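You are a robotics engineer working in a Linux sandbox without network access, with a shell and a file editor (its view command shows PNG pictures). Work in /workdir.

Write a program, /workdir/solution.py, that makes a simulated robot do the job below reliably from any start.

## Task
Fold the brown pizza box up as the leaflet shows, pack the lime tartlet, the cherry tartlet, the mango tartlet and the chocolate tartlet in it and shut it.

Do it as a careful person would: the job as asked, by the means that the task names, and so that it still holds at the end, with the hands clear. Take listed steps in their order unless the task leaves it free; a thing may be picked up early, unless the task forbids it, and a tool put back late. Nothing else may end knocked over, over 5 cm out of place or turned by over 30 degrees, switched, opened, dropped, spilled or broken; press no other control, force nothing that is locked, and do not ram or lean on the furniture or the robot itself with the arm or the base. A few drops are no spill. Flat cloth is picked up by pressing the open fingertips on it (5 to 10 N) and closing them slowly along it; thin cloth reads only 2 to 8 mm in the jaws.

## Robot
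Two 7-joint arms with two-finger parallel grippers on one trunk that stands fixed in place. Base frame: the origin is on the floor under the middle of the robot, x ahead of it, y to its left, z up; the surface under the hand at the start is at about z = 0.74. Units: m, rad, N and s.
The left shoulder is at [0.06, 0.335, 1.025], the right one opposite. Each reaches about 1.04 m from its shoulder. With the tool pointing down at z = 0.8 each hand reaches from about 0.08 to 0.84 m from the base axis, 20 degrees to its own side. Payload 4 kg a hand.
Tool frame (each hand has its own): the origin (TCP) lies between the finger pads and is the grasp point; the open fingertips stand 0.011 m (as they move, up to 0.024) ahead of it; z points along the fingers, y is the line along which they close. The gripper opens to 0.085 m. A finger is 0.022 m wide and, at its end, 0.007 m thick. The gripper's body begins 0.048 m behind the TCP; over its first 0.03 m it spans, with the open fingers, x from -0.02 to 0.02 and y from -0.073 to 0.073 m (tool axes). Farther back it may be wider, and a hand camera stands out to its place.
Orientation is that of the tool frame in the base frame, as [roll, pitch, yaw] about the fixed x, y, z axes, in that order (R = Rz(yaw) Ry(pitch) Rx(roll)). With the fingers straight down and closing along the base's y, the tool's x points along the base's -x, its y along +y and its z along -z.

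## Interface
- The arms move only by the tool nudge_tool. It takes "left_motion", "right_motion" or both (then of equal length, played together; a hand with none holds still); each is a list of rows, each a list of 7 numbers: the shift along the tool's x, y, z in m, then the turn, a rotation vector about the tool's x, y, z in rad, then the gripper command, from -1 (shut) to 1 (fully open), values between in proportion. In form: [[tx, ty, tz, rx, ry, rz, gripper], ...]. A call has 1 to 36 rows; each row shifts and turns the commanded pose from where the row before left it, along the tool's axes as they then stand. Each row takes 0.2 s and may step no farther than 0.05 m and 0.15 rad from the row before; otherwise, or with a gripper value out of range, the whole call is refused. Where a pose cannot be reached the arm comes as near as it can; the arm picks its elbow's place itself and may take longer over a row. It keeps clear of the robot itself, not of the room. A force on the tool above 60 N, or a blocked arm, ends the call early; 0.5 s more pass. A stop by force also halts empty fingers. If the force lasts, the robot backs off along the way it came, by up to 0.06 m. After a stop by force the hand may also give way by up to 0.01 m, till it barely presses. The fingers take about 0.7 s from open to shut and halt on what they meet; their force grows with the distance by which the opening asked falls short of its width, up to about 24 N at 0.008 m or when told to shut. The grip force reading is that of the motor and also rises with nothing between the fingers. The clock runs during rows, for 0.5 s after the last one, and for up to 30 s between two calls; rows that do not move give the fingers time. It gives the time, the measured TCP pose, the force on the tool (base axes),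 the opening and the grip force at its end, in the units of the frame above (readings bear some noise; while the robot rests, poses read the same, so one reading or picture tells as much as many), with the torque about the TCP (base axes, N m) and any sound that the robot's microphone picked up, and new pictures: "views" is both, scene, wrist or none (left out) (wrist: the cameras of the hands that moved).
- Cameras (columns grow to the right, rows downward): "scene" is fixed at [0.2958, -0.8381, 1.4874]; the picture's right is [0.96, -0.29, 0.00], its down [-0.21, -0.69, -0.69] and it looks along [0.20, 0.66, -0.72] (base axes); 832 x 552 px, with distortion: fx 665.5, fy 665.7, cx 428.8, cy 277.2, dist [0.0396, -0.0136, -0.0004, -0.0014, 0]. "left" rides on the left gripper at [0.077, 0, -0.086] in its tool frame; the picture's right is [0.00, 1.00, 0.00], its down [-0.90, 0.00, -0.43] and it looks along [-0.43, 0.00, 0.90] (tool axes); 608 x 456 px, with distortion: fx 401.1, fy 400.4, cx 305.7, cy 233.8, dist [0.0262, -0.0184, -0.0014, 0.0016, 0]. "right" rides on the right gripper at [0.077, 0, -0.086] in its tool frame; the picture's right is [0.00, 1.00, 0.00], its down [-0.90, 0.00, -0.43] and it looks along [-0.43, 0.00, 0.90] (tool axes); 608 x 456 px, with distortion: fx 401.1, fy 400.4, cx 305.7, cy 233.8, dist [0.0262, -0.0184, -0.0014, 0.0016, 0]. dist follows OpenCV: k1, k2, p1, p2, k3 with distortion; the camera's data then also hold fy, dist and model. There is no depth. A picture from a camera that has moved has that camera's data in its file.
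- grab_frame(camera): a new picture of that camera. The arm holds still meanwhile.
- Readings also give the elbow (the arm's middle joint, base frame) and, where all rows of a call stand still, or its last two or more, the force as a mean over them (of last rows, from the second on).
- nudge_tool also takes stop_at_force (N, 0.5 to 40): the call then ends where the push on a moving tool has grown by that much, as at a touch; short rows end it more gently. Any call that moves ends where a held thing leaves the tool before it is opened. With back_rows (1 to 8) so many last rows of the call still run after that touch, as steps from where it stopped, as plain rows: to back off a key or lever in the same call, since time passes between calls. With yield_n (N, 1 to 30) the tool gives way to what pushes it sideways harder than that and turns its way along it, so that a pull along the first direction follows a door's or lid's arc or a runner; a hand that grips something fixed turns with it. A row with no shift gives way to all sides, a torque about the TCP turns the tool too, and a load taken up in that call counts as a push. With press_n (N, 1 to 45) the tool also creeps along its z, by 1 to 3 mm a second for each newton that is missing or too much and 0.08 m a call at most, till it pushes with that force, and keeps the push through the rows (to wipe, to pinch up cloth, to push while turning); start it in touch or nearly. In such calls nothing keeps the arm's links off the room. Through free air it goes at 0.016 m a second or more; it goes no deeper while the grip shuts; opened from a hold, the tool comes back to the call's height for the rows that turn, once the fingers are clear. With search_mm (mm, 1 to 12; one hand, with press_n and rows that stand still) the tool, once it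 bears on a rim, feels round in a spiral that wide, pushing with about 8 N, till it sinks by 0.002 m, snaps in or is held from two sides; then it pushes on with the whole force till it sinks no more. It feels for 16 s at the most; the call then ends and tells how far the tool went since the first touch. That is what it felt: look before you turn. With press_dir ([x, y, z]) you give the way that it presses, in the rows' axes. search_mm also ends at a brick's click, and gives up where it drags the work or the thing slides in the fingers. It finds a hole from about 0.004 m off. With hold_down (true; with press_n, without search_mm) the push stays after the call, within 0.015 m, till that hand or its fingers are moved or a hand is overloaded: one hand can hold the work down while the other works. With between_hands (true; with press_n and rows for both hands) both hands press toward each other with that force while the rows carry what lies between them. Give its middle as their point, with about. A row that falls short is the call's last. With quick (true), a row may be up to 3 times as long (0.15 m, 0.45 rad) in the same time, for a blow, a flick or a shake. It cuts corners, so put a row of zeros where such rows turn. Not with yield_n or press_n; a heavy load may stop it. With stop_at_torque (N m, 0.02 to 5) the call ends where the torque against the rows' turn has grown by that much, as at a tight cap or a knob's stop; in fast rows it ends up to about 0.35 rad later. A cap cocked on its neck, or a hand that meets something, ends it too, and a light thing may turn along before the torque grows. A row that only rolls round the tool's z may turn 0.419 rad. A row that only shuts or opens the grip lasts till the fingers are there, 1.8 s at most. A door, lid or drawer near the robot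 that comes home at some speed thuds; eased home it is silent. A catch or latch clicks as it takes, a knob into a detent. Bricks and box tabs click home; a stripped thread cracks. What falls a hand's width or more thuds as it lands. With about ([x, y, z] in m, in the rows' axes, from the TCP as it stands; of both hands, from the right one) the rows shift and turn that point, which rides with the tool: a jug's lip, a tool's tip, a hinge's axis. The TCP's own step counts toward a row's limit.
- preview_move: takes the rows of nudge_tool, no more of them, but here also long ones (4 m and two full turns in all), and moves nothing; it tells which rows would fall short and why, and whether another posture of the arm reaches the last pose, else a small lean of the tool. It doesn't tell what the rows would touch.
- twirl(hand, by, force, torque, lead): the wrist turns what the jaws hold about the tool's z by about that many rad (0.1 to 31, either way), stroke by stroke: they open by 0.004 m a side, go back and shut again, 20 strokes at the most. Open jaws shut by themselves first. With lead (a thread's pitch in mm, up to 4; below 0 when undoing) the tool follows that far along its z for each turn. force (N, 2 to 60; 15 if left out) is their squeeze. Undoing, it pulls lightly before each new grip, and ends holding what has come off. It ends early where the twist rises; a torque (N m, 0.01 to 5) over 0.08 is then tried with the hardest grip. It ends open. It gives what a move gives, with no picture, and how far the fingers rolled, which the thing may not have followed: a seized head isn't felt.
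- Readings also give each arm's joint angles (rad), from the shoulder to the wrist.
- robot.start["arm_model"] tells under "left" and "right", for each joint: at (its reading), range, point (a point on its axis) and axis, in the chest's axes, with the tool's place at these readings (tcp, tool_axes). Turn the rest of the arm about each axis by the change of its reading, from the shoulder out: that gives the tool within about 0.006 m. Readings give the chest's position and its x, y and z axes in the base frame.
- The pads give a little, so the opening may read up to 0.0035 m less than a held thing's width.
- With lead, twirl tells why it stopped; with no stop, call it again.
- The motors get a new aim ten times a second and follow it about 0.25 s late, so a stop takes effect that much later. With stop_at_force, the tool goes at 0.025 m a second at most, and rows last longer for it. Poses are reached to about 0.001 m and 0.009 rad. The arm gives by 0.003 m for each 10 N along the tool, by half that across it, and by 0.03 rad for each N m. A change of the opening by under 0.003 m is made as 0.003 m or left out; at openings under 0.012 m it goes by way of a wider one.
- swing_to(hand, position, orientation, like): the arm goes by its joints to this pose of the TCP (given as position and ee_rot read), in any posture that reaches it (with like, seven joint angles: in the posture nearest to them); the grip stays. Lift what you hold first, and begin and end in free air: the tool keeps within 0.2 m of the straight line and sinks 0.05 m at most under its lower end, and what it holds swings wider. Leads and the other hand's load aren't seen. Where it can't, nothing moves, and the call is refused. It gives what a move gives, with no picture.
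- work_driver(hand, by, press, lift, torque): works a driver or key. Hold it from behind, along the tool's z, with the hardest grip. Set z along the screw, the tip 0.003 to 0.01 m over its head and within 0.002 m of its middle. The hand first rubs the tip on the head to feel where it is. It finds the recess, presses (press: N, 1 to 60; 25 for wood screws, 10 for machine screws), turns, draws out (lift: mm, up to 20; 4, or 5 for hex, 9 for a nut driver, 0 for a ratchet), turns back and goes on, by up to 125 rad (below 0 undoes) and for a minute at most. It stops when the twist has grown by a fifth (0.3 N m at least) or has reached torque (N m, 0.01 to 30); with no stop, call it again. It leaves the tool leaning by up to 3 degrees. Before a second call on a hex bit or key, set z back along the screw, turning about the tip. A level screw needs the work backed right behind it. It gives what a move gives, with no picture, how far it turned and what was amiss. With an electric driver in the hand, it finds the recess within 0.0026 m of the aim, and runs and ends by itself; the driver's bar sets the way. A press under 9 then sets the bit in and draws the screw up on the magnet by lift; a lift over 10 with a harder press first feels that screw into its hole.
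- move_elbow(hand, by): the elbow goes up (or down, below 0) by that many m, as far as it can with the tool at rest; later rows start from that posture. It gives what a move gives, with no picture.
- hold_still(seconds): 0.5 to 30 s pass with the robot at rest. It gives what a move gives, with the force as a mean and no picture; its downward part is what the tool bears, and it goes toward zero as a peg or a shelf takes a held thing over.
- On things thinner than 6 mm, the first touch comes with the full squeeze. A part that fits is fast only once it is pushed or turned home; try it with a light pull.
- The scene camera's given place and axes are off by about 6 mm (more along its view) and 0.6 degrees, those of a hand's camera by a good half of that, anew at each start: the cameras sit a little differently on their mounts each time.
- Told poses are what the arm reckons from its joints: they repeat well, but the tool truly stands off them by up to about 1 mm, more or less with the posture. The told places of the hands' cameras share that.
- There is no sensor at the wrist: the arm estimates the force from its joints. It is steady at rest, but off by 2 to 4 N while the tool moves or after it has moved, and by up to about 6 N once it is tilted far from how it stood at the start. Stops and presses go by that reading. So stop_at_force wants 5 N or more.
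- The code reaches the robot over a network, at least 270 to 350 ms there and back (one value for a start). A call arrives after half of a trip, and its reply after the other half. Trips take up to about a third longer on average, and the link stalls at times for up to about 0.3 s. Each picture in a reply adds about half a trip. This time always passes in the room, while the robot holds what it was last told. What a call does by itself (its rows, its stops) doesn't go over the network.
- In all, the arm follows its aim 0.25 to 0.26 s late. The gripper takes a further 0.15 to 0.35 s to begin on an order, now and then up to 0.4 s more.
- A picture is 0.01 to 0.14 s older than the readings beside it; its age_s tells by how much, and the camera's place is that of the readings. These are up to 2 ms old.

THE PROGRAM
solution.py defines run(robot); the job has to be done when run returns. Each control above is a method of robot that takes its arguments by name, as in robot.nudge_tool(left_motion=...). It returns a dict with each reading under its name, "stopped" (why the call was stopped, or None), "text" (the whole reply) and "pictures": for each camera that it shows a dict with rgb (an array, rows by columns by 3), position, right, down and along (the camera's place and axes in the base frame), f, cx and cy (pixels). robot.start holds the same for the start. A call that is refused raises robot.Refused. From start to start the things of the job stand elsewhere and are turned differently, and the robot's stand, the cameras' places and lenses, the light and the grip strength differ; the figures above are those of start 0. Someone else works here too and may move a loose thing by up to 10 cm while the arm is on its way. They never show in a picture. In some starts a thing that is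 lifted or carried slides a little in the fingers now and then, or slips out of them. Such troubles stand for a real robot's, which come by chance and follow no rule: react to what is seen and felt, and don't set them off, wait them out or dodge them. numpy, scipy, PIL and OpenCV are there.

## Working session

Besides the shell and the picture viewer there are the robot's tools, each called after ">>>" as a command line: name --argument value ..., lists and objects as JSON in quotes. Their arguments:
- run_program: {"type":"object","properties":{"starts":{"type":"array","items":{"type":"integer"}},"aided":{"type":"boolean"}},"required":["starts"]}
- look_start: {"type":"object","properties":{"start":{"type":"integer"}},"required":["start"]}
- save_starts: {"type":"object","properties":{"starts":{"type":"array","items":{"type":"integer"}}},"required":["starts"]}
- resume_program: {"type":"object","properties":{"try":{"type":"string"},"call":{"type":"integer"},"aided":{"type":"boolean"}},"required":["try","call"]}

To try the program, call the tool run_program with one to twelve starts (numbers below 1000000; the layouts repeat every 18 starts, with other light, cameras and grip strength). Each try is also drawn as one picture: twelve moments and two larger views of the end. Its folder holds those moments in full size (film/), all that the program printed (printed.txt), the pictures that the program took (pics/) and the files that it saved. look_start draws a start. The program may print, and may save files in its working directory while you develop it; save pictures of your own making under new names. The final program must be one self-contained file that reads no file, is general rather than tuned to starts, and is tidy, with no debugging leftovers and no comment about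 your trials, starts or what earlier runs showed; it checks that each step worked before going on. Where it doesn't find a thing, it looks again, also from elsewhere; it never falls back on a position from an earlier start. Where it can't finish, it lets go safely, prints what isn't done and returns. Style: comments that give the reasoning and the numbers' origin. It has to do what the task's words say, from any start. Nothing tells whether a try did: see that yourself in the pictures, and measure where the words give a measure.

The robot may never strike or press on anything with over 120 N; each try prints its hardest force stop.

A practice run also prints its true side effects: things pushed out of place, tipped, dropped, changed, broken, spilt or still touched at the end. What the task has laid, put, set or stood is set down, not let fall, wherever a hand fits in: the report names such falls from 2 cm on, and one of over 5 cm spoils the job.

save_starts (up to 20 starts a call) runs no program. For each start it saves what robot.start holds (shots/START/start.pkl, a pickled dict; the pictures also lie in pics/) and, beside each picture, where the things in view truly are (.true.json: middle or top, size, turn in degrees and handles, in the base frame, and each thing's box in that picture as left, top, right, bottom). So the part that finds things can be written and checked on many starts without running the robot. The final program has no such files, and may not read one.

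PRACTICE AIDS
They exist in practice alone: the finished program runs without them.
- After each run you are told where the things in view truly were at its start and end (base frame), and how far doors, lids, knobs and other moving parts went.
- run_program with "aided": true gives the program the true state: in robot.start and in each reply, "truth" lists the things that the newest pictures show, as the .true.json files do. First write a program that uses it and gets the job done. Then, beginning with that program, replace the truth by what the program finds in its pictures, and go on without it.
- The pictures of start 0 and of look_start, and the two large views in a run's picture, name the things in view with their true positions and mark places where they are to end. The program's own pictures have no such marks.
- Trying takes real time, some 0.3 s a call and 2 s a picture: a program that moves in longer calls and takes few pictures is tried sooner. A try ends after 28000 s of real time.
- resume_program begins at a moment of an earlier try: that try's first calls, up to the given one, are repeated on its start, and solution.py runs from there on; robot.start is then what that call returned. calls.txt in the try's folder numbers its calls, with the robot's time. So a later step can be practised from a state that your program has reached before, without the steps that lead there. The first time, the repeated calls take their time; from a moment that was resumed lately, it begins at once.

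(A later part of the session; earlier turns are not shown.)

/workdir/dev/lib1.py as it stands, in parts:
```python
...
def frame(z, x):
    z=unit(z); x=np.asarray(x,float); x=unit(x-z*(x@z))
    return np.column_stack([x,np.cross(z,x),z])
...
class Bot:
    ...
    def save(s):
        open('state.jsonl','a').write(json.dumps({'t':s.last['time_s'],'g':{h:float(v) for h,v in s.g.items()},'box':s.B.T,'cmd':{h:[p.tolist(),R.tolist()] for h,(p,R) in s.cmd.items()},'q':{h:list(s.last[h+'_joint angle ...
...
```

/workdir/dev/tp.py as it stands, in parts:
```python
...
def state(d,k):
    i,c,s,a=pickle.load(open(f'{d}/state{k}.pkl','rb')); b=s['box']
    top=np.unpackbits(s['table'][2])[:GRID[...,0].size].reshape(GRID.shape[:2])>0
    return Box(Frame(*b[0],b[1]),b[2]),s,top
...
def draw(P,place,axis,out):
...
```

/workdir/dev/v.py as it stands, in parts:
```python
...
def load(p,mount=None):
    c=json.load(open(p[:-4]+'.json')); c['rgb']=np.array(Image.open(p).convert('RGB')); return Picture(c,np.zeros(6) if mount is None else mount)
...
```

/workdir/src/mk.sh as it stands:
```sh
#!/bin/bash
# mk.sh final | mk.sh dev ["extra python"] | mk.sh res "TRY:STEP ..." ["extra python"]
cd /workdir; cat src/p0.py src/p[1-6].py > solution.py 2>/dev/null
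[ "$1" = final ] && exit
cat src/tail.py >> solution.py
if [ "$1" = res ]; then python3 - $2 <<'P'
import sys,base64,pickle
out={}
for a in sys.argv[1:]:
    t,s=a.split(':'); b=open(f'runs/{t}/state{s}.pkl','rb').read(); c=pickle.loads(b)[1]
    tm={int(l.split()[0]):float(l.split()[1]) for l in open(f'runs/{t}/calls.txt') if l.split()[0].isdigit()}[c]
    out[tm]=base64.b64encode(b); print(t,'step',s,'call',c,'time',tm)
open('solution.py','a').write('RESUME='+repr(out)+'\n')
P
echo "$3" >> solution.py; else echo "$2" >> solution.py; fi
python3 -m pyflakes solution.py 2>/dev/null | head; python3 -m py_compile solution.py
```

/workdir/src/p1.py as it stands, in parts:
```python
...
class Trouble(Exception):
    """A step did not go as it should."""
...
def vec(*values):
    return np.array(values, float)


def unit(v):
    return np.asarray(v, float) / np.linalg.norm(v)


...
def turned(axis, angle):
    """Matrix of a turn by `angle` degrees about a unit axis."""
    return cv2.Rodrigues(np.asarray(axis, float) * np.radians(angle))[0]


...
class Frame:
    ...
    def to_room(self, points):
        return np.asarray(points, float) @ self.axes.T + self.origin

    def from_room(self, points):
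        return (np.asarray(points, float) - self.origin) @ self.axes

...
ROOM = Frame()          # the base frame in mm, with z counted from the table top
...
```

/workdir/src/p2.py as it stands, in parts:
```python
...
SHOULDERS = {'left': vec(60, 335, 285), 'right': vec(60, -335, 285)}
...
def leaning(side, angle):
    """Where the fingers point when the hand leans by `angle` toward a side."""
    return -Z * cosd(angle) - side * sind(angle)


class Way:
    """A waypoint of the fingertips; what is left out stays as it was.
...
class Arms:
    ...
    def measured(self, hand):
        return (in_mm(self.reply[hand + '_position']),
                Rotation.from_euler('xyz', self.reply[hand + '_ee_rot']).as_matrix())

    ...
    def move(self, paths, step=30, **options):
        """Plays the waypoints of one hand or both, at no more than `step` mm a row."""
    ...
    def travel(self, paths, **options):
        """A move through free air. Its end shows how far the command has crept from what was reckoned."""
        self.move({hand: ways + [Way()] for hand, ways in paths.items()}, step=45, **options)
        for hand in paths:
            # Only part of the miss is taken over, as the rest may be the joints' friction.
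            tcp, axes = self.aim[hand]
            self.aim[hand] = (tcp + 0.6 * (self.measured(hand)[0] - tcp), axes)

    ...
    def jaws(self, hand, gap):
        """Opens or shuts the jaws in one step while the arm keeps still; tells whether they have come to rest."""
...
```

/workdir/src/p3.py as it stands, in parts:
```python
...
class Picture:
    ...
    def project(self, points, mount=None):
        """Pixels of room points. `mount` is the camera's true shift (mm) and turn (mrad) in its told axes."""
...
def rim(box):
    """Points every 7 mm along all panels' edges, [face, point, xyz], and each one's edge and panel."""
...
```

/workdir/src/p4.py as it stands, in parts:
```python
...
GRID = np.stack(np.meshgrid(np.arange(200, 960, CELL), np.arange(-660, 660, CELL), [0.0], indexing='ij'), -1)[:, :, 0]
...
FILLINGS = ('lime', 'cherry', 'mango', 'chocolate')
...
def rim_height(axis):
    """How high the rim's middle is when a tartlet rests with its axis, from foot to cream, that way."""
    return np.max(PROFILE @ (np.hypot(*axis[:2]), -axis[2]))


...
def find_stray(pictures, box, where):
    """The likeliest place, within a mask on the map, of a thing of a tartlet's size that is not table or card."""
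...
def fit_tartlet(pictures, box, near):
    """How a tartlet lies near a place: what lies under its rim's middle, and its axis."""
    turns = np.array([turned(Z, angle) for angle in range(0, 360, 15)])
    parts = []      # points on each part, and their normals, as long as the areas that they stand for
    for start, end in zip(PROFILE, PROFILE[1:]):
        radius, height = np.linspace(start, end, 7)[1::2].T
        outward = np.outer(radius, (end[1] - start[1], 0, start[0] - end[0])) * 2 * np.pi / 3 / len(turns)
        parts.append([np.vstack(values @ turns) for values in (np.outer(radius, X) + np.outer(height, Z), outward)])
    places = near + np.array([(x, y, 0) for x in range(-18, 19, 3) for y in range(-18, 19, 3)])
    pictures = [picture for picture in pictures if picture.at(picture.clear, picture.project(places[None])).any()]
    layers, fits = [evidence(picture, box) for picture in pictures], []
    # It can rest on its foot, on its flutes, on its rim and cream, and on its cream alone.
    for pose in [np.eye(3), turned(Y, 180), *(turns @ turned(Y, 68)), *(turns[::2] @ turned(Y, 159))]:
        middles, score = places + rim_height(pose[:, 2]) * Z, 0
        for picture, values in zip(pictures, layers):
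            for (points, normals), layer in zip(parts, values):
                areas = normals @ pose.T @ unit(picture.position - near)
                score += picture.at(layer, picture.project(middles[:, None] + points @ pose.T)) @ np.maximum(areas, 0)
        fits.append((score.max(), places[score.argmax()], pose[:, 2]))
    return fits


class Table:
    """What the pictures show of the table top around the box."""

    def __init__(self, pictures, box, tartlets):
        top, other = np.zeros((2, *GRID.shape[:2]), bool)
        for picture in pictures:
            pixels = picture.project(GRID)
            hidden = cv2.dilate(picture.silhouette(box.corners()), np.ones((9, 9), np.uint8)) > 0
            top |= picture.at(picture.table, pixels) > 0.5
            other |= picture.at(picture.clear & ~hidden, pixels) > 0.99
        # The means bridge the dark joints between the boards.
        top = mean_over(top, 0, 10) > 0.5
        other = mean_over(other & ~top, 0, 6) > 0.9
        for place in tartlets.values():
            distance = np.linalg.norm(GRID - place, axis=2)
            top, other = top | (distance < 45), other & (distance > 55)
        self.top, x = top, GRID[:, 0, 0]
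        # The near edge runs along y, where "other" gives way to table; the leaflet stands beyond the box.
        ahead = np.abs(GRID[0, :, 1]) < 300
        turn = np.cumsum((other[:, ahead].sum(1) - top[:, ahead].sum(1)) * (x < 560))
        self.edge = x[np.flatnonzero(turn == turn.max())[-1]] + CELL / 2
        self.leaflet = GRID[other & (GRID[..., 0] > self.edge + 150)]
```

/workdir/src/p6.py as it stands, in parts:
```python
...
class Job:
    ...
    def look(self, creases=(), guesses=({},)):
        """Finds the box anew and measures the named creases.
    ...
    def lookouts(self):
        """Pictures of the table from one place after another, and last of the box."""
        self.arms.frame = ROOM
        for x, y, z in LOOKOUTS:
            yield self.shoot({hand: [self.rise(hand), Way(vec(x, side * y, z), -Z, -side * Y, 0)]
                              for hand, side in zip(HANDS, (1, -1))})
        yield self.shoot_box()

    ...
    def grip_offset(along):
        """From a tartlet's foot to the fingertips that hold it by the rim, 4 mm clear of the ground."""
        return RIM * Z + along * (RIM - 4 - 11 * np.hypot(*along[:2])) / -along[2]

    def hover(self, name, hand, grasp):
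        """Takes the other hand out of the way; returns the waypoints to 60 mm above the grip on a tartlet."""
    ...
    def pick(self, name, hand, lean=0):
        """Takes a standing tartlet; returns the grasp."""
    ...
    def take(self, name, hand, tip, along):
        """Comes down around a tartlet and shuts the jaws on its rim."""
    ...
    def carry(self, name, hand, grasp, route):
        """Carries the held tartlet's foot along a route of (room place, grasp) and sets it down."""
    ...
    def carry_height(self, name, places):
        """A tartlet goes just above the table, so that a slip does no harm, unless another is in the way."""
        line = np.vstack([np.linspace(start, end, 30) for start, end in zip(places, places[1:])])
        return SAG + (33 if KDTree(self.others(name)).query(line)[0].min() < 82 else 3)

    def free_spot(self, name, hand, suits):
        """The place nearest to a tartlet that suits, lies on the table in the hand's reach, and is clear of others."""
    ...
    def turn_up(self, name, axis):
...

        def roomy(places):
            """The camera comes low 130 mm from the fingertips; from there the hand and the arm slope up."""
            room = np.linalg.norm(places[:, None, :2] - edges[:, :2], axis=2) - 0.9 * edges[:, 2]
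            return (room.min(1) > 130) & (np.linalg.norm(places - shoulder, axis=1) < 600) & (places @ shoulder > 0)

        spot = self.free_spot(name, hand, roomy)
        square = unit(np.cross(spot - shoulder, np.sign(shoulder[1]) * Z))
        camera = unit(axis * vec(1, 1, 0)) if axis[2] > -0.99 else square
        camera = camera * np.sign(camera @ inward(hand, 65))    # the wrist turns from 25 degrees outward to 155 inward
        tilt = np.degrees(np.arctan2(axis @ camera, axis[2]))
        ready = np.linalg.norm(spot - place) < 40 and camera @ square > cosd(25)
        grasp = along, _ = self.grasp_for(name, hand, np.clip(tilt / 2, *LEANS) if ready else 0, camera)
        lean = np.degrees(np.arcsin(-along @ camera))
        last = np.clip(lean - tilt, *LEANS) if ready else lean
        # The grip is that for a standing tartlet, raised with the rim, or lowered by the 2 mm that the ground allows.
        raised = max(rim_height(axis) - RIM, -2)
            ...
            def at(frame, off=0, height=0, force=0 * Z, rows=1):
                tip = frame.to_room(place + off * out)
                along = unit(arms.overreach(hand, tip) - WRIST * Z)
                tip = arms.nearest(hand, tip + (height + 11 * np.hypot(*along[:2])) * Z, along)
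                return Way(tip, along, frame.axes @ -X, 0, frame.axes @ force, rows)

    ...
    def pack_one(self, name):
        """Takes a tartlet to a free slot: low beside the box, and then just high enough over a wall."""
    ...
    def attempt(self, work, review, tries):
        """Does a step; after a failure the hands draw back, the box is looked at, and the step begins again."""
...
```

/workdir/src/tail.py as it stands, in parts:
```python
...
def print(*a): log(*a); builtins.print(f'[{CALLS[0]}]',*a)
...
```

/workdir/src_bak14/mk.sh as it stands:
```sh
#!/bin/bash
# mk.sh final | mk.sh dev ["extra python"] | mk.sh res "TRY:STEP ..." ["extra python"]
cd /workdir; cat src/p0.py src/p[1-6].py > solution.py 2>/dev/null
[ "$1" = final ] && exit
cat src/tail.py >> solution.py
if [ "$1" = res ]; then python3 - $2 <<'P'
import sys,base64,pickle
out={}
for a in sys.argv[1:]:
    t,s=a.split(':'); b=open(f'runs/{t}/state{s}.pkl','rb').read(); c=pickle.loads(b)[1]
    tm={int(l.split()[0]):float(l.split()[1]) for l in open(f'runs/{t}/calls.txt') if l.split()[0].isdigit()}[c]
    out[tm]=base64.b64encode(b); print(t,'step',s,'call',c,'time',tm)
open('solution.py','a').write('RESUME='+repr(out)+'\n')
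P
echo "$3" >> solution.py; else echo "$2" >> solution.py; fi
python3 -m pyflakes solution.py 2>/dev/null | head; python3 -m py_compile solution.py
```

```bash
cd /workdir && ls runs/109_start263/pics | tr '\n' ' ' && sed -n '/\[120\]/,$p' runs/109_start263/log.txt | cut -c1-230 | head -90
```

```text
000_left.json 000_left.png 000_right.json 000_right.png 000_scene.json 000_scene.png 001_left.json 001_left.png 001_right.json 001_right.png 002_left.json 002_left.png 002_right.json 002_right.png 004_left.json 004_left.png 004_right.json 004_right.png 011_left.json 011_left.png 011_right.json 011_right.png 014_left.json 014_left.png 041_left.json 041_left.png 041_right.json 041_right.png 042_left.json 042_left.png 042_right.json 042_right.png 044_left.json 044_left.png 044_right.json 044_right.png 045_left.json 045_left.png 045_right.json 045_right.png 047_left.json 047_left.png 047_right.json 047_right.png 063_left.json 063_left.png 063_right.json 063_right.png 064_left.json 064_left.png 064_right.json 064_right.png 065_left.json 065_left.png 065_right.json 065_right.png 067_left.json 067_left.png 067_right.json 067_right.png 068_left.json 068_left.png 068_right.json 068_right.png 084_left.json 084_left.png 084_right.json 084_right.png 085_left.json 085_left.png 085_right.json 085_right.png 087_left.json 087_left.png 087_right.json 087_right.png 088_left.json 088_left.png 088_right.json 088_right.png 089_left.json 089_left.png 089_right.json 089_right.png 105_left.json 105_left.png 105_right.json 105_right.png 107_left.json 107_left.png 107_right.json 107_right.png 108_left.json 108_left.png 108_right.json 108_right.png 109_left.json 109_left.png 109_right.json 109_right.png 110_left.json 110_left.png 110_right.json 110_right.png 127_left.json 127_left.png 127_right.json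 127_right.png 128_left.json 128_left.png 128_right.json 128_right.png 129_left.json 129_left.png 129_right.json 129_right.png 131_left.json 131_left.png 131_right.json 131_right.png 132_left.json 132_left.png 132_right.json 132_right.png 134_right.json 134_right.png 156_left.json 156_left.png 156_right.json 156_right.png 157_left.json 157_left.png 157_right.json 157_right.png 158_left.json 158_left.png 158_right.json 158_right.png 160_left.json 160_left.png 160_right.json 160_right.png 161_left.json 161_left.png 161_right.json 161_right.png 175_left.json 175_left.png 175_right.json 175_right.png 177_left.json 177_left.png 177_right.json 177_right.png 178_left.json 178_left.png 178_right.json 178_right.png 179_left.json 179_left.png 179_right.json 179_right.png 180_left.json 180_left.png 180_right.json 180_right.png 203_left.json 203_left.png 203_right.json 203_right.png 204_left.json 204_left.png 204_right.json 204_right.png 205_left.json 205_left.png 205_right.json 205_right.png 206_left.json 206_left.png 206_right.json 206_right.png 208_left.json 208_left.png 208_right.json 208_right.png [120] 363s tip_over<EXP:1740 l[429.7 430.1 260. ] F[-0.9  0.8  0. ] r[ 470.5 -413.3  159.8] F[ 0.5 -0.1  0.3] g75.1/0.1
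[120] TIPPED cherry [ 470.3 -413.5    0. ]
[121] 367s shoot<lookouts:829 l[600.1 330.1 349.8] F[-1.7  1.   0.7] r[ 599.7 -329.2  348.9] F[ 1.3  1.1 -0.2]
[122] 370s shoot<lookouts:829 l[600.2 149.6 329.4] F[-1.2  1.4  1.5] r[ 600.2 -150.2  330. ] F[-0.5  1.2  1.2]
[123] 374s shoot<lookouts:829 l[439.5 420.2 330. ] F[-1.1  1.4 -0.1] r[ 439.7 -420.2  329.6] F[-0.2  1.7  0.3]
[124] 378s shoot<lookouts:829 l[440.6 149.3 330. ] F[ 0.3  0.8 -0.9] r[ 440.3 -150.   330.3] F[0.2 2.5 2.1]
[125] 381s shoot<shoot_box:829 l[ 554.8 -135.1  230.3] F[-0.6 -0.1  0.7] r[550.7 190.2 229.7] F[ 1.4 -1.   2.7]
[125]   stray [ 466. -446.    0.] 0.7647166
[125]   fit False  up -1951 [ 466. -449.] h0 | flat 2324 [ 466. -446.] h0 | side 827 [ 463. -452.] h-105 | tilt 2991 [ 466. -449.] h-120 |
[126] 390s hover<turn_up:955 l[429.8 430.5 260.1] F[-1.1  0.5  0.1] r[ 550.5 -189.7  229.9] F[1.7 0.2 2.6]
[127] 393s turn_up<recover:1128 l[430.  430.3 260.2] F[-1.1 -0.5  0.1] r[ 469.8 -442.4   72.8] F[-0.2 -0.1  3.5] g84.8/0.0
[128] 394s take<turn_up:978 l[430.  430.2 260.2] F[-1.  -0.5  0.1] r[ 470.1 -441.5   58.3] F[ 1.3 -0.3  4.4] g69.9/0.0
[129] 398s take<turn_up:980 l[430.  430.2 260.2] F[-1.2 -0.5  0.1] r[ 467.9 -445.1   14.1] F[-0.6 -1.6  3. ] g69.9/0.0
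[130] 400s take<turn_up:982 l[430.  430.2 260.2] F[-1.1 -0.5  0.1] r[ 469.7 -442.1   11.4] F[-0.5 -1.7 -0.2] g47.2/9.4
[131] 402s jaws<take:244 l[430.  430.2 260.2] F[-1.2 -0.5  0.1] r[ 469.8 -442.1   11.4] F[-0.6 -1.6 -0.2] g47.2/9.4
[131]   turn True [ 466. -449.    0.] [ 466. -449.    0.] tilt -159.0 -50.0 40.0 6.480599571304744
[132] 406s carry<turn_up:1008 l[430.  430.3 260.3] F[-0.4 -0.3  0.4] r[ 463.1 -453.7   29.9] F[1.5 1.  1.2] g46.8/10.2
[133] 407s carry<turn_up:1015 l[430.  430.2 260.2] F[-0.4 -0.3  0.5] r[ 462.6 -454.5   18.6] F[ 0.9  3.5 -1.8] g46.8/8.9
[134] 409s let_go<carry:1036 l[430.  430.2 260.2] F[-0.4 -0.3  0.5] r[ 463.7 -454.4   17.1] F[1.1 1.2 0.1] g46.8/8.3 stopped in row 1 (right hand): the force on the tool changed by as much as was asked; the commanded pose now lies
[135] 411s let_go<carry:1038 l[430.1 430.2 260.2] F[-0.4 -0.3  0.4] r[ 464.  -452.    19.8] F[ 1.3  1.4 -0.1] g62.8/0.0
[136] 412s jaws<let_go:244 l[430.1 430.2 260.2] F[-0.5 -0.2  0.5] r[ 464.  -452.    19.8] F[ 1.3  1.3 -0.1] g62.8/0.0
[137] 414s let_go<carry:1039 l[430.  430.2 260.2] F[-0.3 -0.4  0.5] r[ 462.9 -451.5   85.1] F[1.3 2.5 0.5] g62.8/0.1
[138] 417s shoot<lookouts:829 l[599.8 330.5 349.9] F[ 0.6  0.4 -0.5] r[ 599.6 -329.4  349.7] F[-1.1  2.2  0.9]
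[139] 421s shoot<lookouts:829 l[599.5 149.8 330. ] F[-0.6  0.5 -1.5] r[ 599.9 -148.5  328.9] F[-0.3  0.6  1.1]
[140] 425s shoot<lookouts:829 l[440.  419.9 330.2] F[1.  1.2 0.3] r[ 439.  -419.8  330.8] F[0.9 0.2 2.3]
[141] 428s shoot<lookouts:829 l[439.6 149.9 330. ] F[-0.5 -0.7 -1. ] r[ 440.1 -150.   329.3] F[-1.   1.2  1.4]
[142] 432s shoot<shoot_box:829 l[ 554.8 -135.   229.9] F[-0.8 -0.6 -1.1] r[551.1 190.4 229.7] F[-0.3  0.1  2.3]
[142]   stray [ 462. -454.    0.] 0.6194746
[142]   fit False  up -1894 [ 468. -451.] h0 | flat -703 [ 468. -451.] h0 | side 1349 [ 462. -457.] h-105 | tilt -468 [ 462. -442.] h90 |
[143] 441s hover<turn_up:955 l[430.4 429.9 259.7] F[-1.2  0.2 -1.1] r[ 551.6 -189.5  229.7] F[-1.3  0.2  1.9]
[144] 444s turn_up<recover:1128 l[430.1 429.5 260.1] F[-1.3  1.6 -0.8] r[ 464.  -451.5   71.1] F[1.5 0.1 1. ] g85.2/0.0
[145] 446s take<turn_up:978 l[430.2 429.5 260.1] F[-1.2  1.5 -0.9] r[ 463.8 -451.4   65.6] F[ 1.5 -0.6  1.6] g70.5/0.1
[146] 449s take<turn_up:980 l[430.2 429.5 260.1] F[-1.2  1.4 -0.9] r[ 462.6 -454.2   21.5] F[ 0.1 -0.5  1.4] g70.5/0.0
[147] 451s take<turn_up:982 l[430.2 429.5 260.1] F[-1.2  1.4 -0.9] r[ 463.2 -452.8   18.2] F[0.  0.  1.3] g54.9/0.0 stopped in row 4 (right hand): the held thing left the tool; the commanded pose is now the measured one
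[148] 453s jaws<take:244 l[430.2 429.5 260.1] F[-1.2  1.5 -0.9] r[ 463.4 -452.1   16.9] F[0.  0.  1.5] g45.6/1.0
[149] 455s take<turn_up:983 l[430.2 429.5 260.1] F[-1.3  1.5 -0.8] r[ 462.6 -455.    21.3] F[0.  0.  1.3] g69.9/0.1
[150] 456s jaws<take:244 l[430.2 429.5 260.1] F[-1.3  1.5 -0.9] r[ 462.6 -455.    21.3] F[0.  0.  1.3] g69.9/0.1
[151] 458s take<turn_up:982 l[430.2 429.5 260.1] F[-1.3  1.5 -0.9] r[ 463.4 -452.1   16.9] F[0.  0.  1.3] g45.6/0.2
[152] 460s jaws<take:244 l[430.2 429.5 260.1] F[-1.2  1.5 -0.9] r[ 463.4 -452.1   16.9] F[0.  0.1 1.2] g45.6/0.5
[153] 462s take<turn_up:982 l[430.2 429.5 260.1] F[-1.2  1.4 -0.9] r[ 462.6 -451.5   16.4] F[-0.8 -0.2  1.8] g43.6/2.3 stopped in row 4 (right hand): the held thing left the tool; the commanded pose is now the measured one
[154] 463s jaws<take:244 l[430.2 429.5 260.1] F[-1.3  1.5 -0.9] r[ 462.7 -451.6   16.3] F[-0.6 -0.3  2.1] g42.4/0.9
[155] 466s take<turn_up:983 l[430.2 429.5 260.1] F[-1.2  1.4 -0.8] r[ 461.8 -454.8   21.3] F[-0.7 -0.3  1.8] g70.5/0.0
[156] 467s jaws<take:244 l[430.2 429.5 260.1] F[-1.2  1.4 -0.8] r[ 461.8 -454.8   21.3] F[-0.7 -0.3  1.8] g70.5/0.0
[157] 469s take<turn_up:982 l[430.2 429.5 260.1] F[-1.2  1.4 -0.8] r[ 462.7 -451.6   16.4] F[-0.6 -0.3  1.6] g42.4/0.7
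[158] 470s jaws<take:244 l[430.2 429.5 260.1] F[-1.3  1.4 -0.8] r[ 462.7 -451.6   16.4] F[-0.7 -0.2  1.6] g42.4/0.8
[159] 472s let_go<take:1038 l[430.2 429.5 260.1] F[-1.3  1.4 -0.8] r[ 462.1 -453.8   19.8] F[-0.7 -0.2  1.9] g63.2/0.1
[160] 474s jaws<let_go:244 l[430.2 429.5 260.1] F[-1.3  1.4 -0.8] r[ 462.1 -453.8   19.8] F[-0.8 -0.2  1.9] g63.2/0.0
[161] 476s let_go<take:1039 l[430.2 429.5 260.2] F[-1.2  1.6 -0.7] r[ 462.1 -454.2   85.2] F[-0.1 -0.4  3.2] g63.6/0.0
[161] trouble the cherry tartlet is not in the fingers
[162] 477s withdraw<EXP:270 l[430.2 429.5 260.1] F[-1.1  1.5 -0.4] r[ 453.9 -483.4  130.6] F[ 0.8 -1.3  2.2] g63.6/0.1
[163] 481s shoot<lookouts:829 l[599.9 329.8 350. ] F[ 0.7 -0.4 -0.2] r[ 599.2 -330.9  350. ] F[-0.5  1.6  2.2]
[164] 484s shoot<lookouts:829 l[600.  149.6 330.1] F[-0.8  0.3  0.5] r[ 599.7 -149.1  329.8] F[1.1 0.5 1.2]
[165] 488s shoot<lookouts:829 l[439.3 419.9 330.8] F[-1.8 -0.4 -0.6] r[ 440.  -420.4  329.7] F[-0.7  0.2  1.4]
[166] 492s shoot<lookouts:829 l[440.2 149.3 330.2] F[ 0.2  0.4 -0.2] r[ 440.8 -150.   329.2] F[0.3 0.  2.7]
[167] 495s shoot<shoot_box:829 l[ 554.7 -135.1  229.3] F[0.1 0.3 0.6] r[550.8 190.3 230.1] F[-0.2 -2.1  1. ]
[167]   stray [ 462. -454.    0.] 0.54201746
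[167]   fit False  up -2010 [ 465. -448.] h0 | flat -1319 [ 468. -451.] h0 | side 977 [ 462. -457.] h-105 | tilt -1010 [ 465. -445.] h30 |
[168] 504s hover<turn_up:955 l[429.9 430.2 261. ] F[-2.2  0.   0.1] r[ 550.4 -190.   230.3] F[-0.5  1.6  1.9]
[169] 507s turn_up<recover:1128 l[430.1 430.  261. ] F[-1.1 -1.1 -0.2] r[ 463.6 -450.6   69.9] F[0.5 1.  1.3] g84.8/0.1
[170] 508s take<turn_up:978 l[430.2 429.8 261. ] F[-1.  -1.  -0.2] r[ 463.6 -450.7   64.8] F[1.1 1.2 0.8] g69.9/0.0
[171] 511s take<turn_up:980 l[430.2 429.8 261. ] F[-1.  -1.  -0.2] r[ 462.5 -454.1   21.8] F[0.1 1.1 1.8] g69.9/0.0
[172] 513s take<turn_up:982 l[430.2 429.8 261. ] F[-1.  -1.  -0.1] r[ 463.3 -451.3   17.3] F[0.1 1.  1.7] g44.9/0.1
[173] 515s jaws<take:244 l[430.2 429.8 261. ] F[-1.  -1.  -0.1] r[ 463.3 -451.3   17.3] F[0.1 1.1 1.8] g44.9/0.0
[174] 516s take<turn_up:982 l[430.2 429.8 261. ] F[-1.  -0.9 -0.2] r[ 463.5 -451.3   16.6] F[-0.4  0.4  1.3] g42.4/0.4
[175] 518s jaws<take:244 l[430.2 429.8 261. ] F[-1.  -1.  -0.2] r[ 463.5 -451.3   16.6] F[-0.5  0.5  1.1] g42.4/1.2
[176] 519s take<turn_up:982 l[430.2 429.8 261. ] F[-1.  -1.  -0.2] r[ 463.5 -451.3   16.6] F[-0.4  0.5  1.2] g42.4/0.5
[177] 521s jaws<take:244 l[430.2 429.8 261. ] F[-1.  -1.  -0.1] r[ 463.5 -451.3   16.6] F[-0.4  0.5  1.1] g42.4/0.9
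[178] 522s take<turn_up:982 l[430.2 429.8 261. ] F[-1.  -1.  -0.1] r[ 463.5 -451.3   16.6] F[-0.4  0.6  1.2] g42.4/1.3
[179] 524s jaws<take:244 l[430.2 429.8 261. ] F[-1.  -1.  -0.1] r[ 463.5 -451.3   16.7] F[-0.4  0.5  1.2] g42.4/1.0
[180] 526s let_go<take:1038 l[430.2 429.8 261. ] F[-1.  -0.9 -0.1] r[ 462.9 -453.5   20.1] F[-0.4  0.6  1. ] g63.2/0.0
[181] 527s jaws<let_go:244 l[430.2 429.8 261. ] F[-1.  -1.  -0.1] r[ 462.9 -453.5   20.1] F[-0.5  0.6  0.9] g63.2/0.2
[182] 529s let_go<take:1039 l[430.2 429.8 261. ] F[-1.  -0.9  0. ] r[ 463.2 -453.8   85.7] F[ 1.6 -1.6  2.7] g63.2/0.0
[182] trouble the cherry tartlet is not in the fingers
[183] 531s withdraw<EXP:270 l[430.2 429.7 261. ] F[-0.8 -0.8 -0.1] r[ 456.2 -482.5  130.6] F[-1.7 -1.   1.4] g63.2/0.0
```

View /workdir/runs/109_start263/film.png

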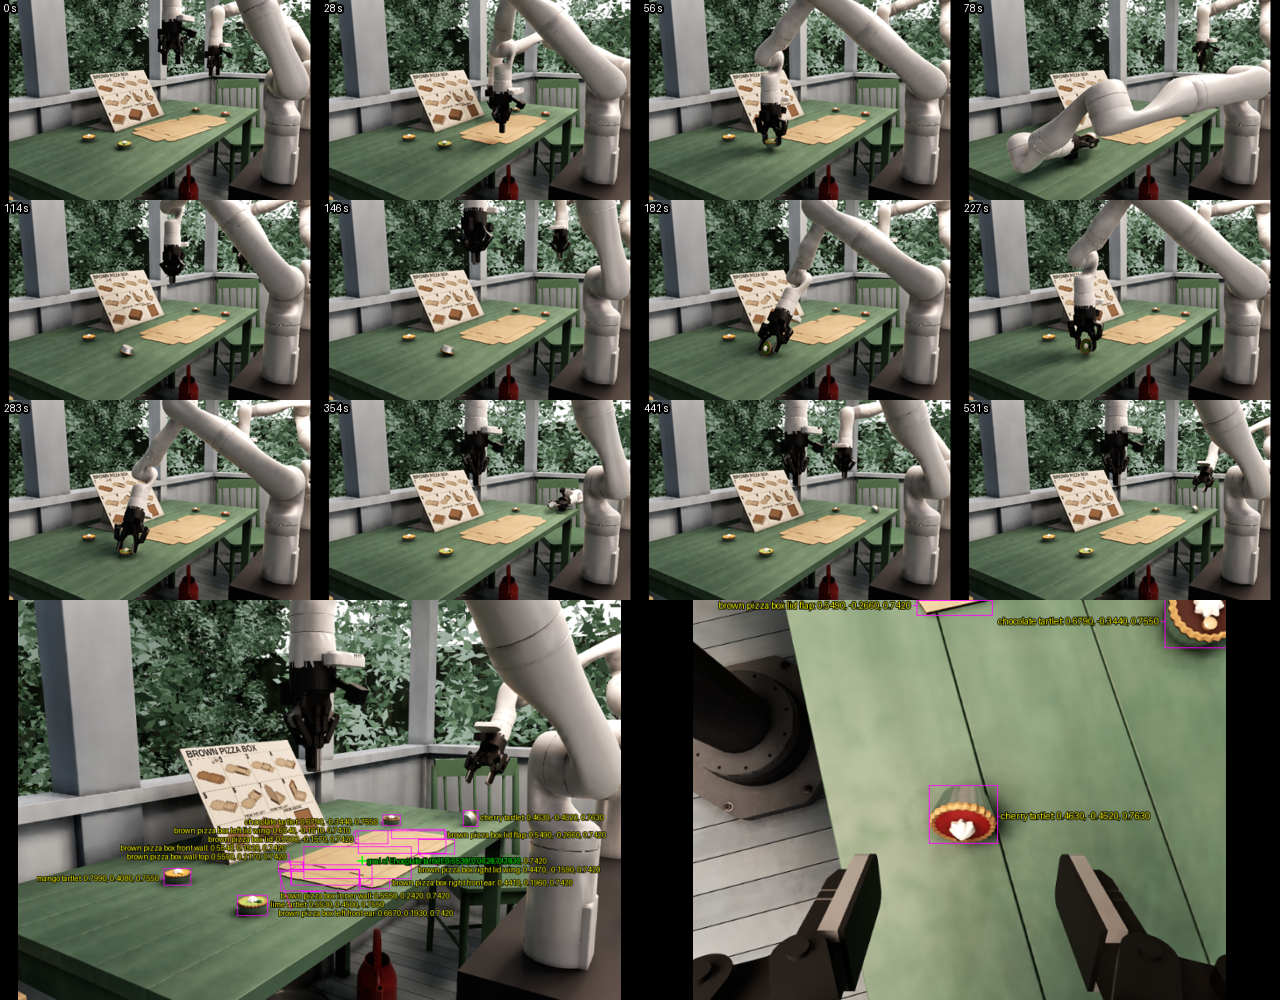

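```bash
cd /workdir && cat > /tmp/c.py <<'E'
import json,sys,cv2,numpy as np
def crop(run,pic,p,s=45):
    j=json.load(open(f'runs/{run}/pics/{pic}.json')); im=cv2.imread(f'runs/{run}/pics/{pic}.png')
    d=np.array([p[0]/1e3,p[1]/1e3,0.755])-j['position']; z=d@j['along']; u=j['cx']+j['f']*(d@j['right'])/z; v=j['cy']+j['f']*(d@j['down'])/z
    r=j['f']*s/1e3/z
    M=np.array([[100/r,0,100-u*100/r],[0,100/r,100-v*100/r]])
    return cv2.warpAffine(im,M,(200,200),flags=cv2.INTER_CUBIC)
rows=[]
for run,pics,p in (('109_start263','041 042 044 045 047',(559,440)),('109_start263','063 064 065 067 068',(558,438)),('109_start263','084 085 087 088 089',(554,446))):
    rows.append(np.hstack([crop(run,k+'_left',p) for k in pics.split()]))
for run,pics,p in (('109_start263','156 157 158 160 161',(466,-447)),('109_start263','175 177 178 179 180',(462,-455))):
    rows.append(np.hstack([crop(run,k+'_right',p) for k in pics.split()]))
cv2.imwrite('/tmp/o.png',np.vstack(rows))
E
python3 /tmp/c.py
```

```text
(no output)
```

View /tmp/o.png

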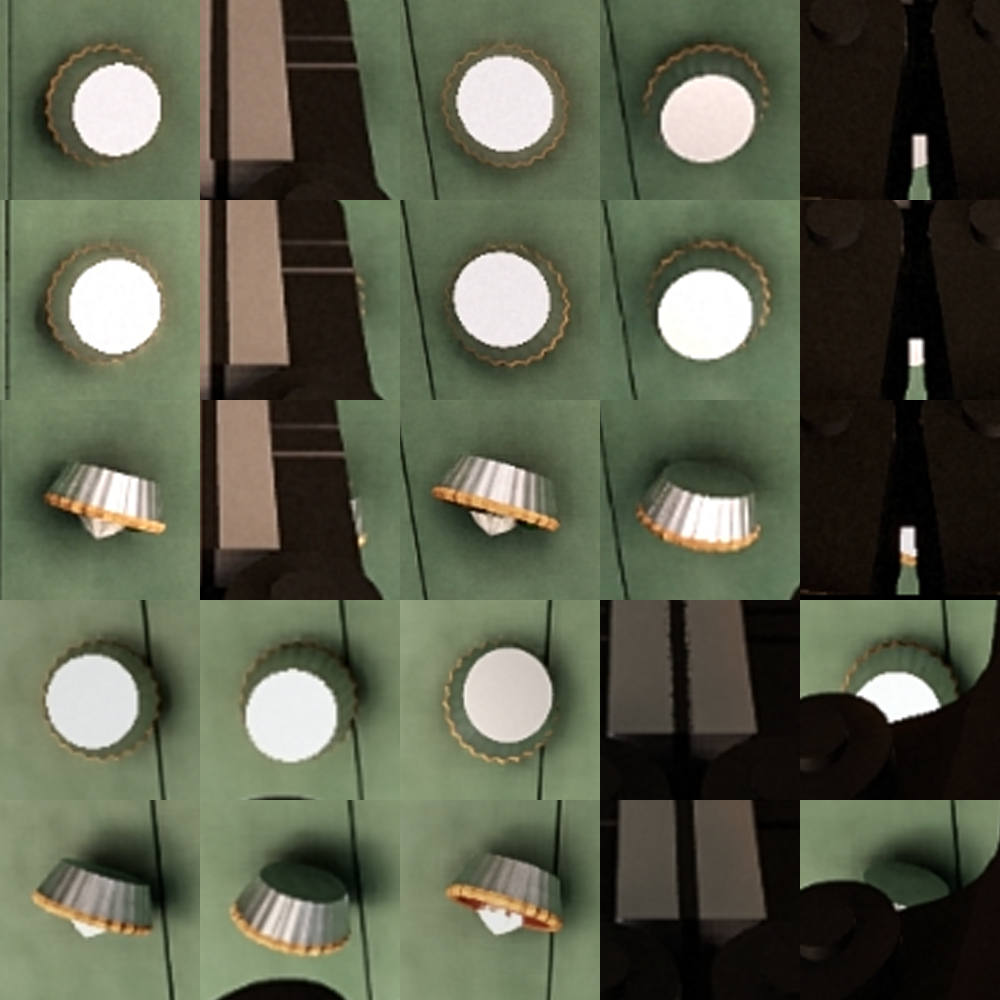

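```bash
cd /workdir && cat dev/tp.py; cat /tmp/t.py; for r in 258 265 260; do ls runs/109_start$r/pics | grep png | sed 's/.png//' | tr '\n' ' ' | sed 's/_left/L/g;s/_right/R/g'; echo; done
```

```text
import sys,time
exec(open('/workdir/dev/v.py').read()); exec(open('/workdir/src/p4.py').read())
import pickle
def state(d,k):
    i,c,s,a=pickle.load(open(f'{d}/state{k}.pkl','rb')); b=s['box']
    top=np.unpackbits(s['table'][2])[:GRID[...,0].size].reshape(GRID.shape[:2])>0
    return Box(Frame(*b[0],b[1]),b[2]),s,top
def pics(d,nums,mounts):
    out=[]
    for n in nums:
        for f in sorted(glob.glob(f'{d}/pics/{n:03d}_*t.png')):
            j=json.load(open(f[:-3]+'json')); j['rgb']=np.asarray(Image.open(f).convert('RGB'))
            out.append(Picture(j,mounts['left' if 'left' in f else 'right'])); out[-1].f=f
    return out
def summary(fits):
    o=''
    for lab,g in (('up',fits[:1]),('flat',fits[1:2]),('side',fits[2:26]),('tilt',fits[26:])):
        s,p,a=max(g,key=lambda f:f[0]); o+=f' {lab} {s:.0f} {p[:2].round()} h{np.degrees(np.arctan2(a[1],a[0])):.0f} |'
    return o
def draw(P,place,axis,out):
    ims=[]
    for p in P:
        c=place+rim_height(axis)*Z; px=p.project(c)
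        if not(0<px[0]<608 and 0<px[1]<456): continue
        u=unit(np.cross(axis,vec(.3,.8,.1))); v=np.cross(axis,u); t=np.linspace(0,6.28,20)
        im=cv2.copyMakeBorder(np.ascontiguousarray(p.data['rgb']),100,100,100,100,0); x,y=px.astype(int)+100; h=int(45*400/np.linalg.norm(p.position-c))
        h=min(h,99); cr=cv2.resize(im[y-h:y+h,x-h:x+h],(200,200),interpolation=cv2.INTER_CUBIC)
        for r,z,col in((26.5,0,(255,0,0)),(20,-19,(0,0,255)),(0,11,(255,0,255))):
            for q in p.project(c+z*axis+r*(np.outer(np.cos(t),u)+np.outer(np.sin(t),v))): cv2.circle(cr,tuple(int(a) for a in (q+100.5-[x-h,y-h])*100/h),1,col,-1)
        ims.append(cr)
    row=np.hstack((ims+[np.zeros((200,200,3),np.uint8)]*7)[:7]); out.append(row)
exec(open('/workdir/dev/tp.py').read()); from PIL import Image
rows=[]
d='runs/103_start255'; box,s,top=state(d,13); P=pics(d,range(280,286),s['mounts']); print(len(P))
where=top.copy()
for k,v in s['tartlets'].items():
    if k!='lime': where&=np.linalg.norm(GRID-v,axis=2)>45
t=time.time(); near,sc=find_stray(P,box,where); print(near,sc,time.time()-t)
f=fit_tartlet(P,box,near); print(summary(f),time.time()-t); draw(P,*max(f,key=lambda a:a[0])[1:],rows)
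for k,v in s['tartlets'].items():
    if k!='lime': f=fit_tartlet(P,box,v); print(k,v,summary(f)); draw(P,*max(f,key=lambda a:a[0])[1:],rows)
print('none',find_stray(P,box,where&(np.linalg.norm(GRID-near,axis=2)>45)))
Image.fromarray(np.vstack(rows)).save('/tmp/o.png')
000L 000R 000_scene 001L 001R 002L 002R 004L 004R 008L 027L 027R 033L 033R 038L 038R 041L 067L 067R 068L 068R 069L 069R 071L 071R 072L 072R 087L 087R 088L 088R 090L 090R 091L 091R 092L 092R 112L 112R 113L 113R 115L 115R 116L 116R 117L 117R 120R 141L 141R 143L 143R 144L 144R 145L 145R 146L 146R 161L 161R 162L 162R 163L 163R 164L 164R 165L 165R 180L 180R 181L 181R 182L 182R 183L 183R 185L 185R 
000L 000R 000_scene 001L 001R 002L 002R 004L 004R 011L 011R 015L 042L 042R 043L 043R 045L 045R 046L 046R 048L 048R 063L 063R 065L 065R 066L 066R 067L 067R 069L 069R 086L 086R 088L 088R 089L 089R 090L 090R 092L 092R 106L 106R 108L 108R 109L 109R 110L 110R 111L 111R 127L 127R 128L 128R 129L 129R 130L 130R 131L 131R 145L 145R 146L 146R 148L 148R 149L 149R 150L 150R 152R 174L 174R 175L 175R 176L 176R 177L 177R 178L 178R 
000L 000R 000_scene 001L 001R 002L 002R 004L 004R 011L 011R 014L 041L 041R 042L 042R 044L 044R 045L 045R 047L 047R 063L 063R 064L 064R 065L 065R 067L 067R 068L 068R 084L 084R 085L 085R 087L 087R 088L 088R 089L 089R 104L 104R 105L 105R 107L 107R 108L 108R 109L 109R 112R 133L 133R 135L 135R 136L 136R 137L 137R 138L 138R 
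```

```bash
cd /workdir && python3 - <<'E'
s=open('src/p4.py').read()
old=s[s.index("    # It can rest on its foot"):s.index("class Table")]
new='''    # It can rest on its foot, on its cream, or on its rim's edge.
    for pose in [np.eye(3), turned(Y, 180), *(turns @ turned(Y, SIDE))]:
        middles, score = places + rim_height(pose[:, 2]) * Z, 0
        for picture, values in zip(pictures, layers):
            for (points, normals), layer in zip(parts, values):
                areas = normals @ pose.T @ unit(picture.position - near)
                score += picture.at(layer, picture.project(middles[:, None] + points @ pose.T)) @ np.maximum(areas, 0)
        fits.append((score.max(), places[score.argmax()], pose[:, 2]))
    return fits


'''
open('src/p4.py','w').write(s.replace(old,new))
E
cat > /tmp/t.py <<'E'
exec(open('/workdir/dev/tp.py').read()); from PIL import Image
def summary(fits):
    o=''
    for lab,g in (('up',fits[:1]),('flat',fits[1:2]),('side',fits[2:26])):
        s,p,a=max(g,key=lambda f:f[0]); o+=f' {lab} {s:.0f} {p[:2].round()} h{np.degrees(np.arctan2(a[1],a[0])):.0f} |'
    return o
rows=[]
for d,k,nums,near in (('109_start258','cherry',range(161,166),(516,-466)),('109_start258','cherry',range(180,186),(516,-460)),('109_start265','lime',range(127,132),(495,507)),('109_start265','lime',range(145,151),(495,503)),('109_start260','lime',range(84,90),(420,404)),('109_start263','lime',range(84,90),(554,442)),('109_start263','cherry',range(175,181),(462,-454)),('103_start255',13,range(280,286),None)):
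    d='runs/'+d; box,s,top=state(d,k); P=pics(d,nums,s['mounts'])
    if near is None:
        where=top.copy()
        for n,v in s['tartlets'].items():
            if n!='lime': where&=np.linalg.norm(GRID-v,axis=2)>45
        near=find_stray(P,box,where)[0][:2]
    for SIDE in (70,80,90):
        f=fit_tartlet(P,box,vec(*near,0)); print(d,k,SIDE,summary(f))
    draw(P,*max(f,key=lambda a:a[0])[1:],rows)
Image.fromarray(np.vstack(rows)[:,:1000]).resize((750,150*len(rows))).save('/tmp/o.png')
E
python3 /tmp/t.py
```

```text
runs/109_start258 cherry 70  up 1963 [ 516. -463.] h0 | flat -1506 [ 513. -475.] h0 | side 2721 [ 516. -460.] h75 |
runs/109_start258 cherry 80  up 1963 [ 516. -463.] h0 | flat -1506 [ 513. -475.] h0 | side 2113 [ 516. -457.] h75 |
runs/109_start258 cherry 90  up 1963 [ 516. -463.] h0 | flat -1506 [ 513. -475.] h0 | side 1366 [ 516. -460.] h90 |
runs/109_start258 cherry 70  up 3850 [ 516. -460.] h0 | flat -1225 [ 516. -460.] h0 | side 2424 [ 516. -457.] h75 |
runs/109_start258 cherry 80  up 3850 [ 516. -460.] h0 | flat -1225 [ 516. -460.] h0 | side 1792 [ 516. -457.] h75 |
runs/109_start258 cherry 90  up 3850 [ 516. -460.] h0 | flat -1225 [ 516. -460.] h0 | side 1125 [ 516. -457.] h75 |
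runs/109_start265 lime 70  up 2752 [495. 507.] h0 | flat -1338 [492. 513.] h0 | side 3066 [495. 501.] h-75 |
runs/109_start265 lime 80  up 2752 [495. 507.] h0 | flat -1338 [492. 513.] h0 | side 2515 [495. 501.] h-75 |
runs/109_start265 lime 90  up 2752 [495. 507.] h0 | flat -1338 [492. 513.] h0 | side 1716 [495. 501.] h-75 |
runs/109_start265 lime 70  up 3664 [495. 503.] h0 | flat -1231 [495. 503.] h0 | side 2741 [495. 497.] h-75 |
runs/109_start265 lime 80  up 3664 [495. 503.] h0 | flat -1231 [495. 503.] h0 | side 2174 [495. 497.] h-75 |
runs/109_start265 lime 90  up 3664 [495. 503.] h0 | flat -1231 [495. 503.] h0 | side 1425 [495. 497.] h-75 |
runs/109_start260 lime 70  up -2624 [420. 407.] h0 | flat -67 [417. 398.] h0 | side 2228 [417. 407.] h105 |
runs/109_start260 lime 80  up -2624 [420. 407.] h0 | flat -67 [417. 398.] h0 | side 1478 [420. 404.] h90 |
runs/109_start260 lime 90  up -2624 [420. 407.] h0 | flat -67 [417. 398.] h0 | side 943 [420. 404.] h90 |
runs/109_start263 lime 70  up -1841 [548. 436.] h0 | flat -180 [551. 439.] h0 | side 1465 [554. 448.] h75 |
runs/109_start263 lime 80  up -1841 [548. 436.] h0 | flat -180 [551. 439.] h0 | side 1179 [557. 442.] h75 |
runs/109_start263 lime 90  up -1841 [548. 436.] h0 | flat -180 [551. 439.] h0 | side 700 [557. 445.] h60 |
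runs/109_start263 cherry 70  up -1894 [ 468. -451.] h0 | flat -703 [ 468. -451.] h0 | side 1360 [ 462. -457.] h-105 |
runs/109_start263 cherry 80  up -1894 [ 468. -451.] h0 | flat -703 [ 468. -451.] h0 | side 763 [ 462. -454.] h-105 |
runs/109_start263 cherry 90  up -1894 [ 468. -451.] h0 | flat -703 [ 468. -451.] h0 | side 431 [ 462. -457.] h-90 |
runs/103_start255 13 70  up -144 [463. 185.] h0 | flat 4399 [463. 197.] h0 | side 1656 [460. 203.] h120 |
runs/103_start255 13 80  up -144 [463. 185.] h0 | flat 4399 [463. 197.] h0 | side 2391 [463. 206.] h105 |
runs/103_start255 13 90  up -144 [463. 185.] h0 | flat 4399 [463. 197.] h0 | side 2895 [463. 206.] h105 |
```

View /tmp/o.png

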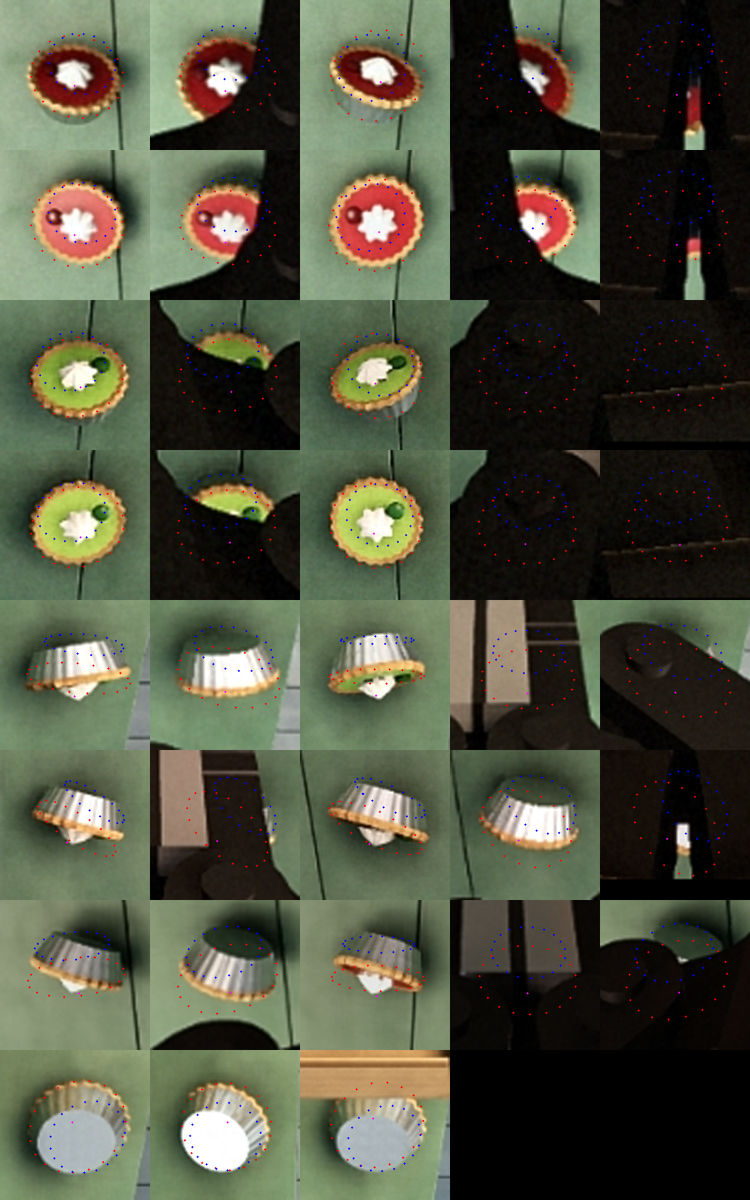

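```bash
cd /workdir && python3 - <<'E'
s=open('src/p4.py').read()
s=s.replace('''    # It can rest on its foot, on its cream, or on its rim's edge.
    for pose in [np.eye(3), turned(Y, 180), *(turns @ turned(Y, SIDE))]:''','''    # It can rest on its foot, on its cream, on its flutes, and on its rim and cream.
    for pose in [np.eye(3), turned(Y, 180), *(turns @ turned(Y, 62)), *(turns[::2] @ turned(Y, 159))]:''')
open('src/p4.py','w').write(s)
s=open('src/p6.py').read()
s=s.replace("if axis[2] > -0.99 else square","if axis[2] > 0 else square")
open('src/p6.py','w').write(s)
E
cat > dev/r3.py <<'E'
def tip_over(job,name,h,last):
    "practice: lets a tartlet tumble into the box"
    a=job.arms; a.frame=ROOM; sh=SHOULDERS[h]*vec(1,1,0); edges=rim(job.box)[0][0,::3]
    def roomy(places):
        room = np.linalg.norm(places[:, None, :2] - edges[:, :2], axis=2) - 0.9 * edges[:, 2]
        return (room.min(1) > 130) & (np.linalg.norm(places - sh, axis=1) < 520) & (places @ sh > 0)
    spot=job.free_spot(name,h,roomy); sq=unit(np.cross(spot-sh,np.sign(sh[1])*Z))
    g=job.pick(name,h); low=job.carry_height(name,[job.tartlets[name],spot])*Z
    job.carry(name,h,g,[(job.tartlets[name]+low,g),(spot+low,(-Z,sq)),(spot,(-Z,sq))])
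    place=job.tartlets[name]; g=(leaning(sq,43),sq)
    a.travel({h:job.hover(name,h,g)}); job.take(name,h,place+job.grip_offset(g[0]),g[0])
    over=job.box.frame.to_room((0,-60,0)); k=unit(job.box.frame.axes@vec(-0.3,1,0))
    with suppress(Trouble):
        a.move({h:[Way(place+90*Z),Way(place+90*Z,leaning(sq,0),sq),Way(over+90*Z,leaning(k,0),k),Way(over+78*Z,leaning(k,last),k)]})
    print('lean',np.degrees(np.arccos(-a.measured(h)[1][2,2])))
    a.jaws(h,75); a.move({h:[Way(over+125*Z,leaning(k,-50),k),Way(over+160*Z,leaning(k,-20),k)]})
    job.lost=name; job.fallen.add(name); job.tartlets[name]=over
def dump(job,tag):
    d={k:v for k,v in job.__dict__.items() if k!='arms'}; d['box']=(job.box.frame.pose,job.box.frame.hand,job.box.folds); d['table']=(job.table.edge,job.table.leaflet[::7].astype(np.int16),np.packbits(job.table.top))
    pickle.dump((13,CALLS[0],d,{k:v for k,v in job.arms.__dict__.items() if k not in('robot','reply','frame')}),open(f'state{tag}.pkl','wb'))
def EXP(job,first):
    steps=job.steps()
    for name,work,review in steps[:13]:
        if not job.attempt(work,review,4): return False
    front=[n for n in FILLINGS if job.box.frame.from_room(job.tartlets[n])[1]<100]; name=[n for n in front if n in('lime','chocolate')]+front; name=name[0]
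    for n in [n for n in FILLINGS if n not in front][:1]:
        job.attempt(lambda: (job.pack_one(n),job.look(['back','lid'])),(['back','lid'],),3)
        P=sum(job.lookouts(),[]); print('IN BOX',n,summary(fit_tartlet(P,job.box,job.tartlets[n])))
    try:
        tip_over(job,name,job.front,-65); dump(job,'T'); print('TIPPED',name,job.tartlets[name])
    except Trouble as t: print('setup trouble',t)
    fail=[1]
    def pack():
        if fail: fail.pop(); raise Trouble('staged')
        job.pack()
    if job.attempt(pack,(['back','lid'],),5): print('packed',*[f'{n}{job.box.frame.from_room(p)[:2]}' for n,p in job.tartlets.items()])
    return False
E
src/mk.sh dev "$(cat dev/r3.py)" && echo ok
```

```text
ok
```

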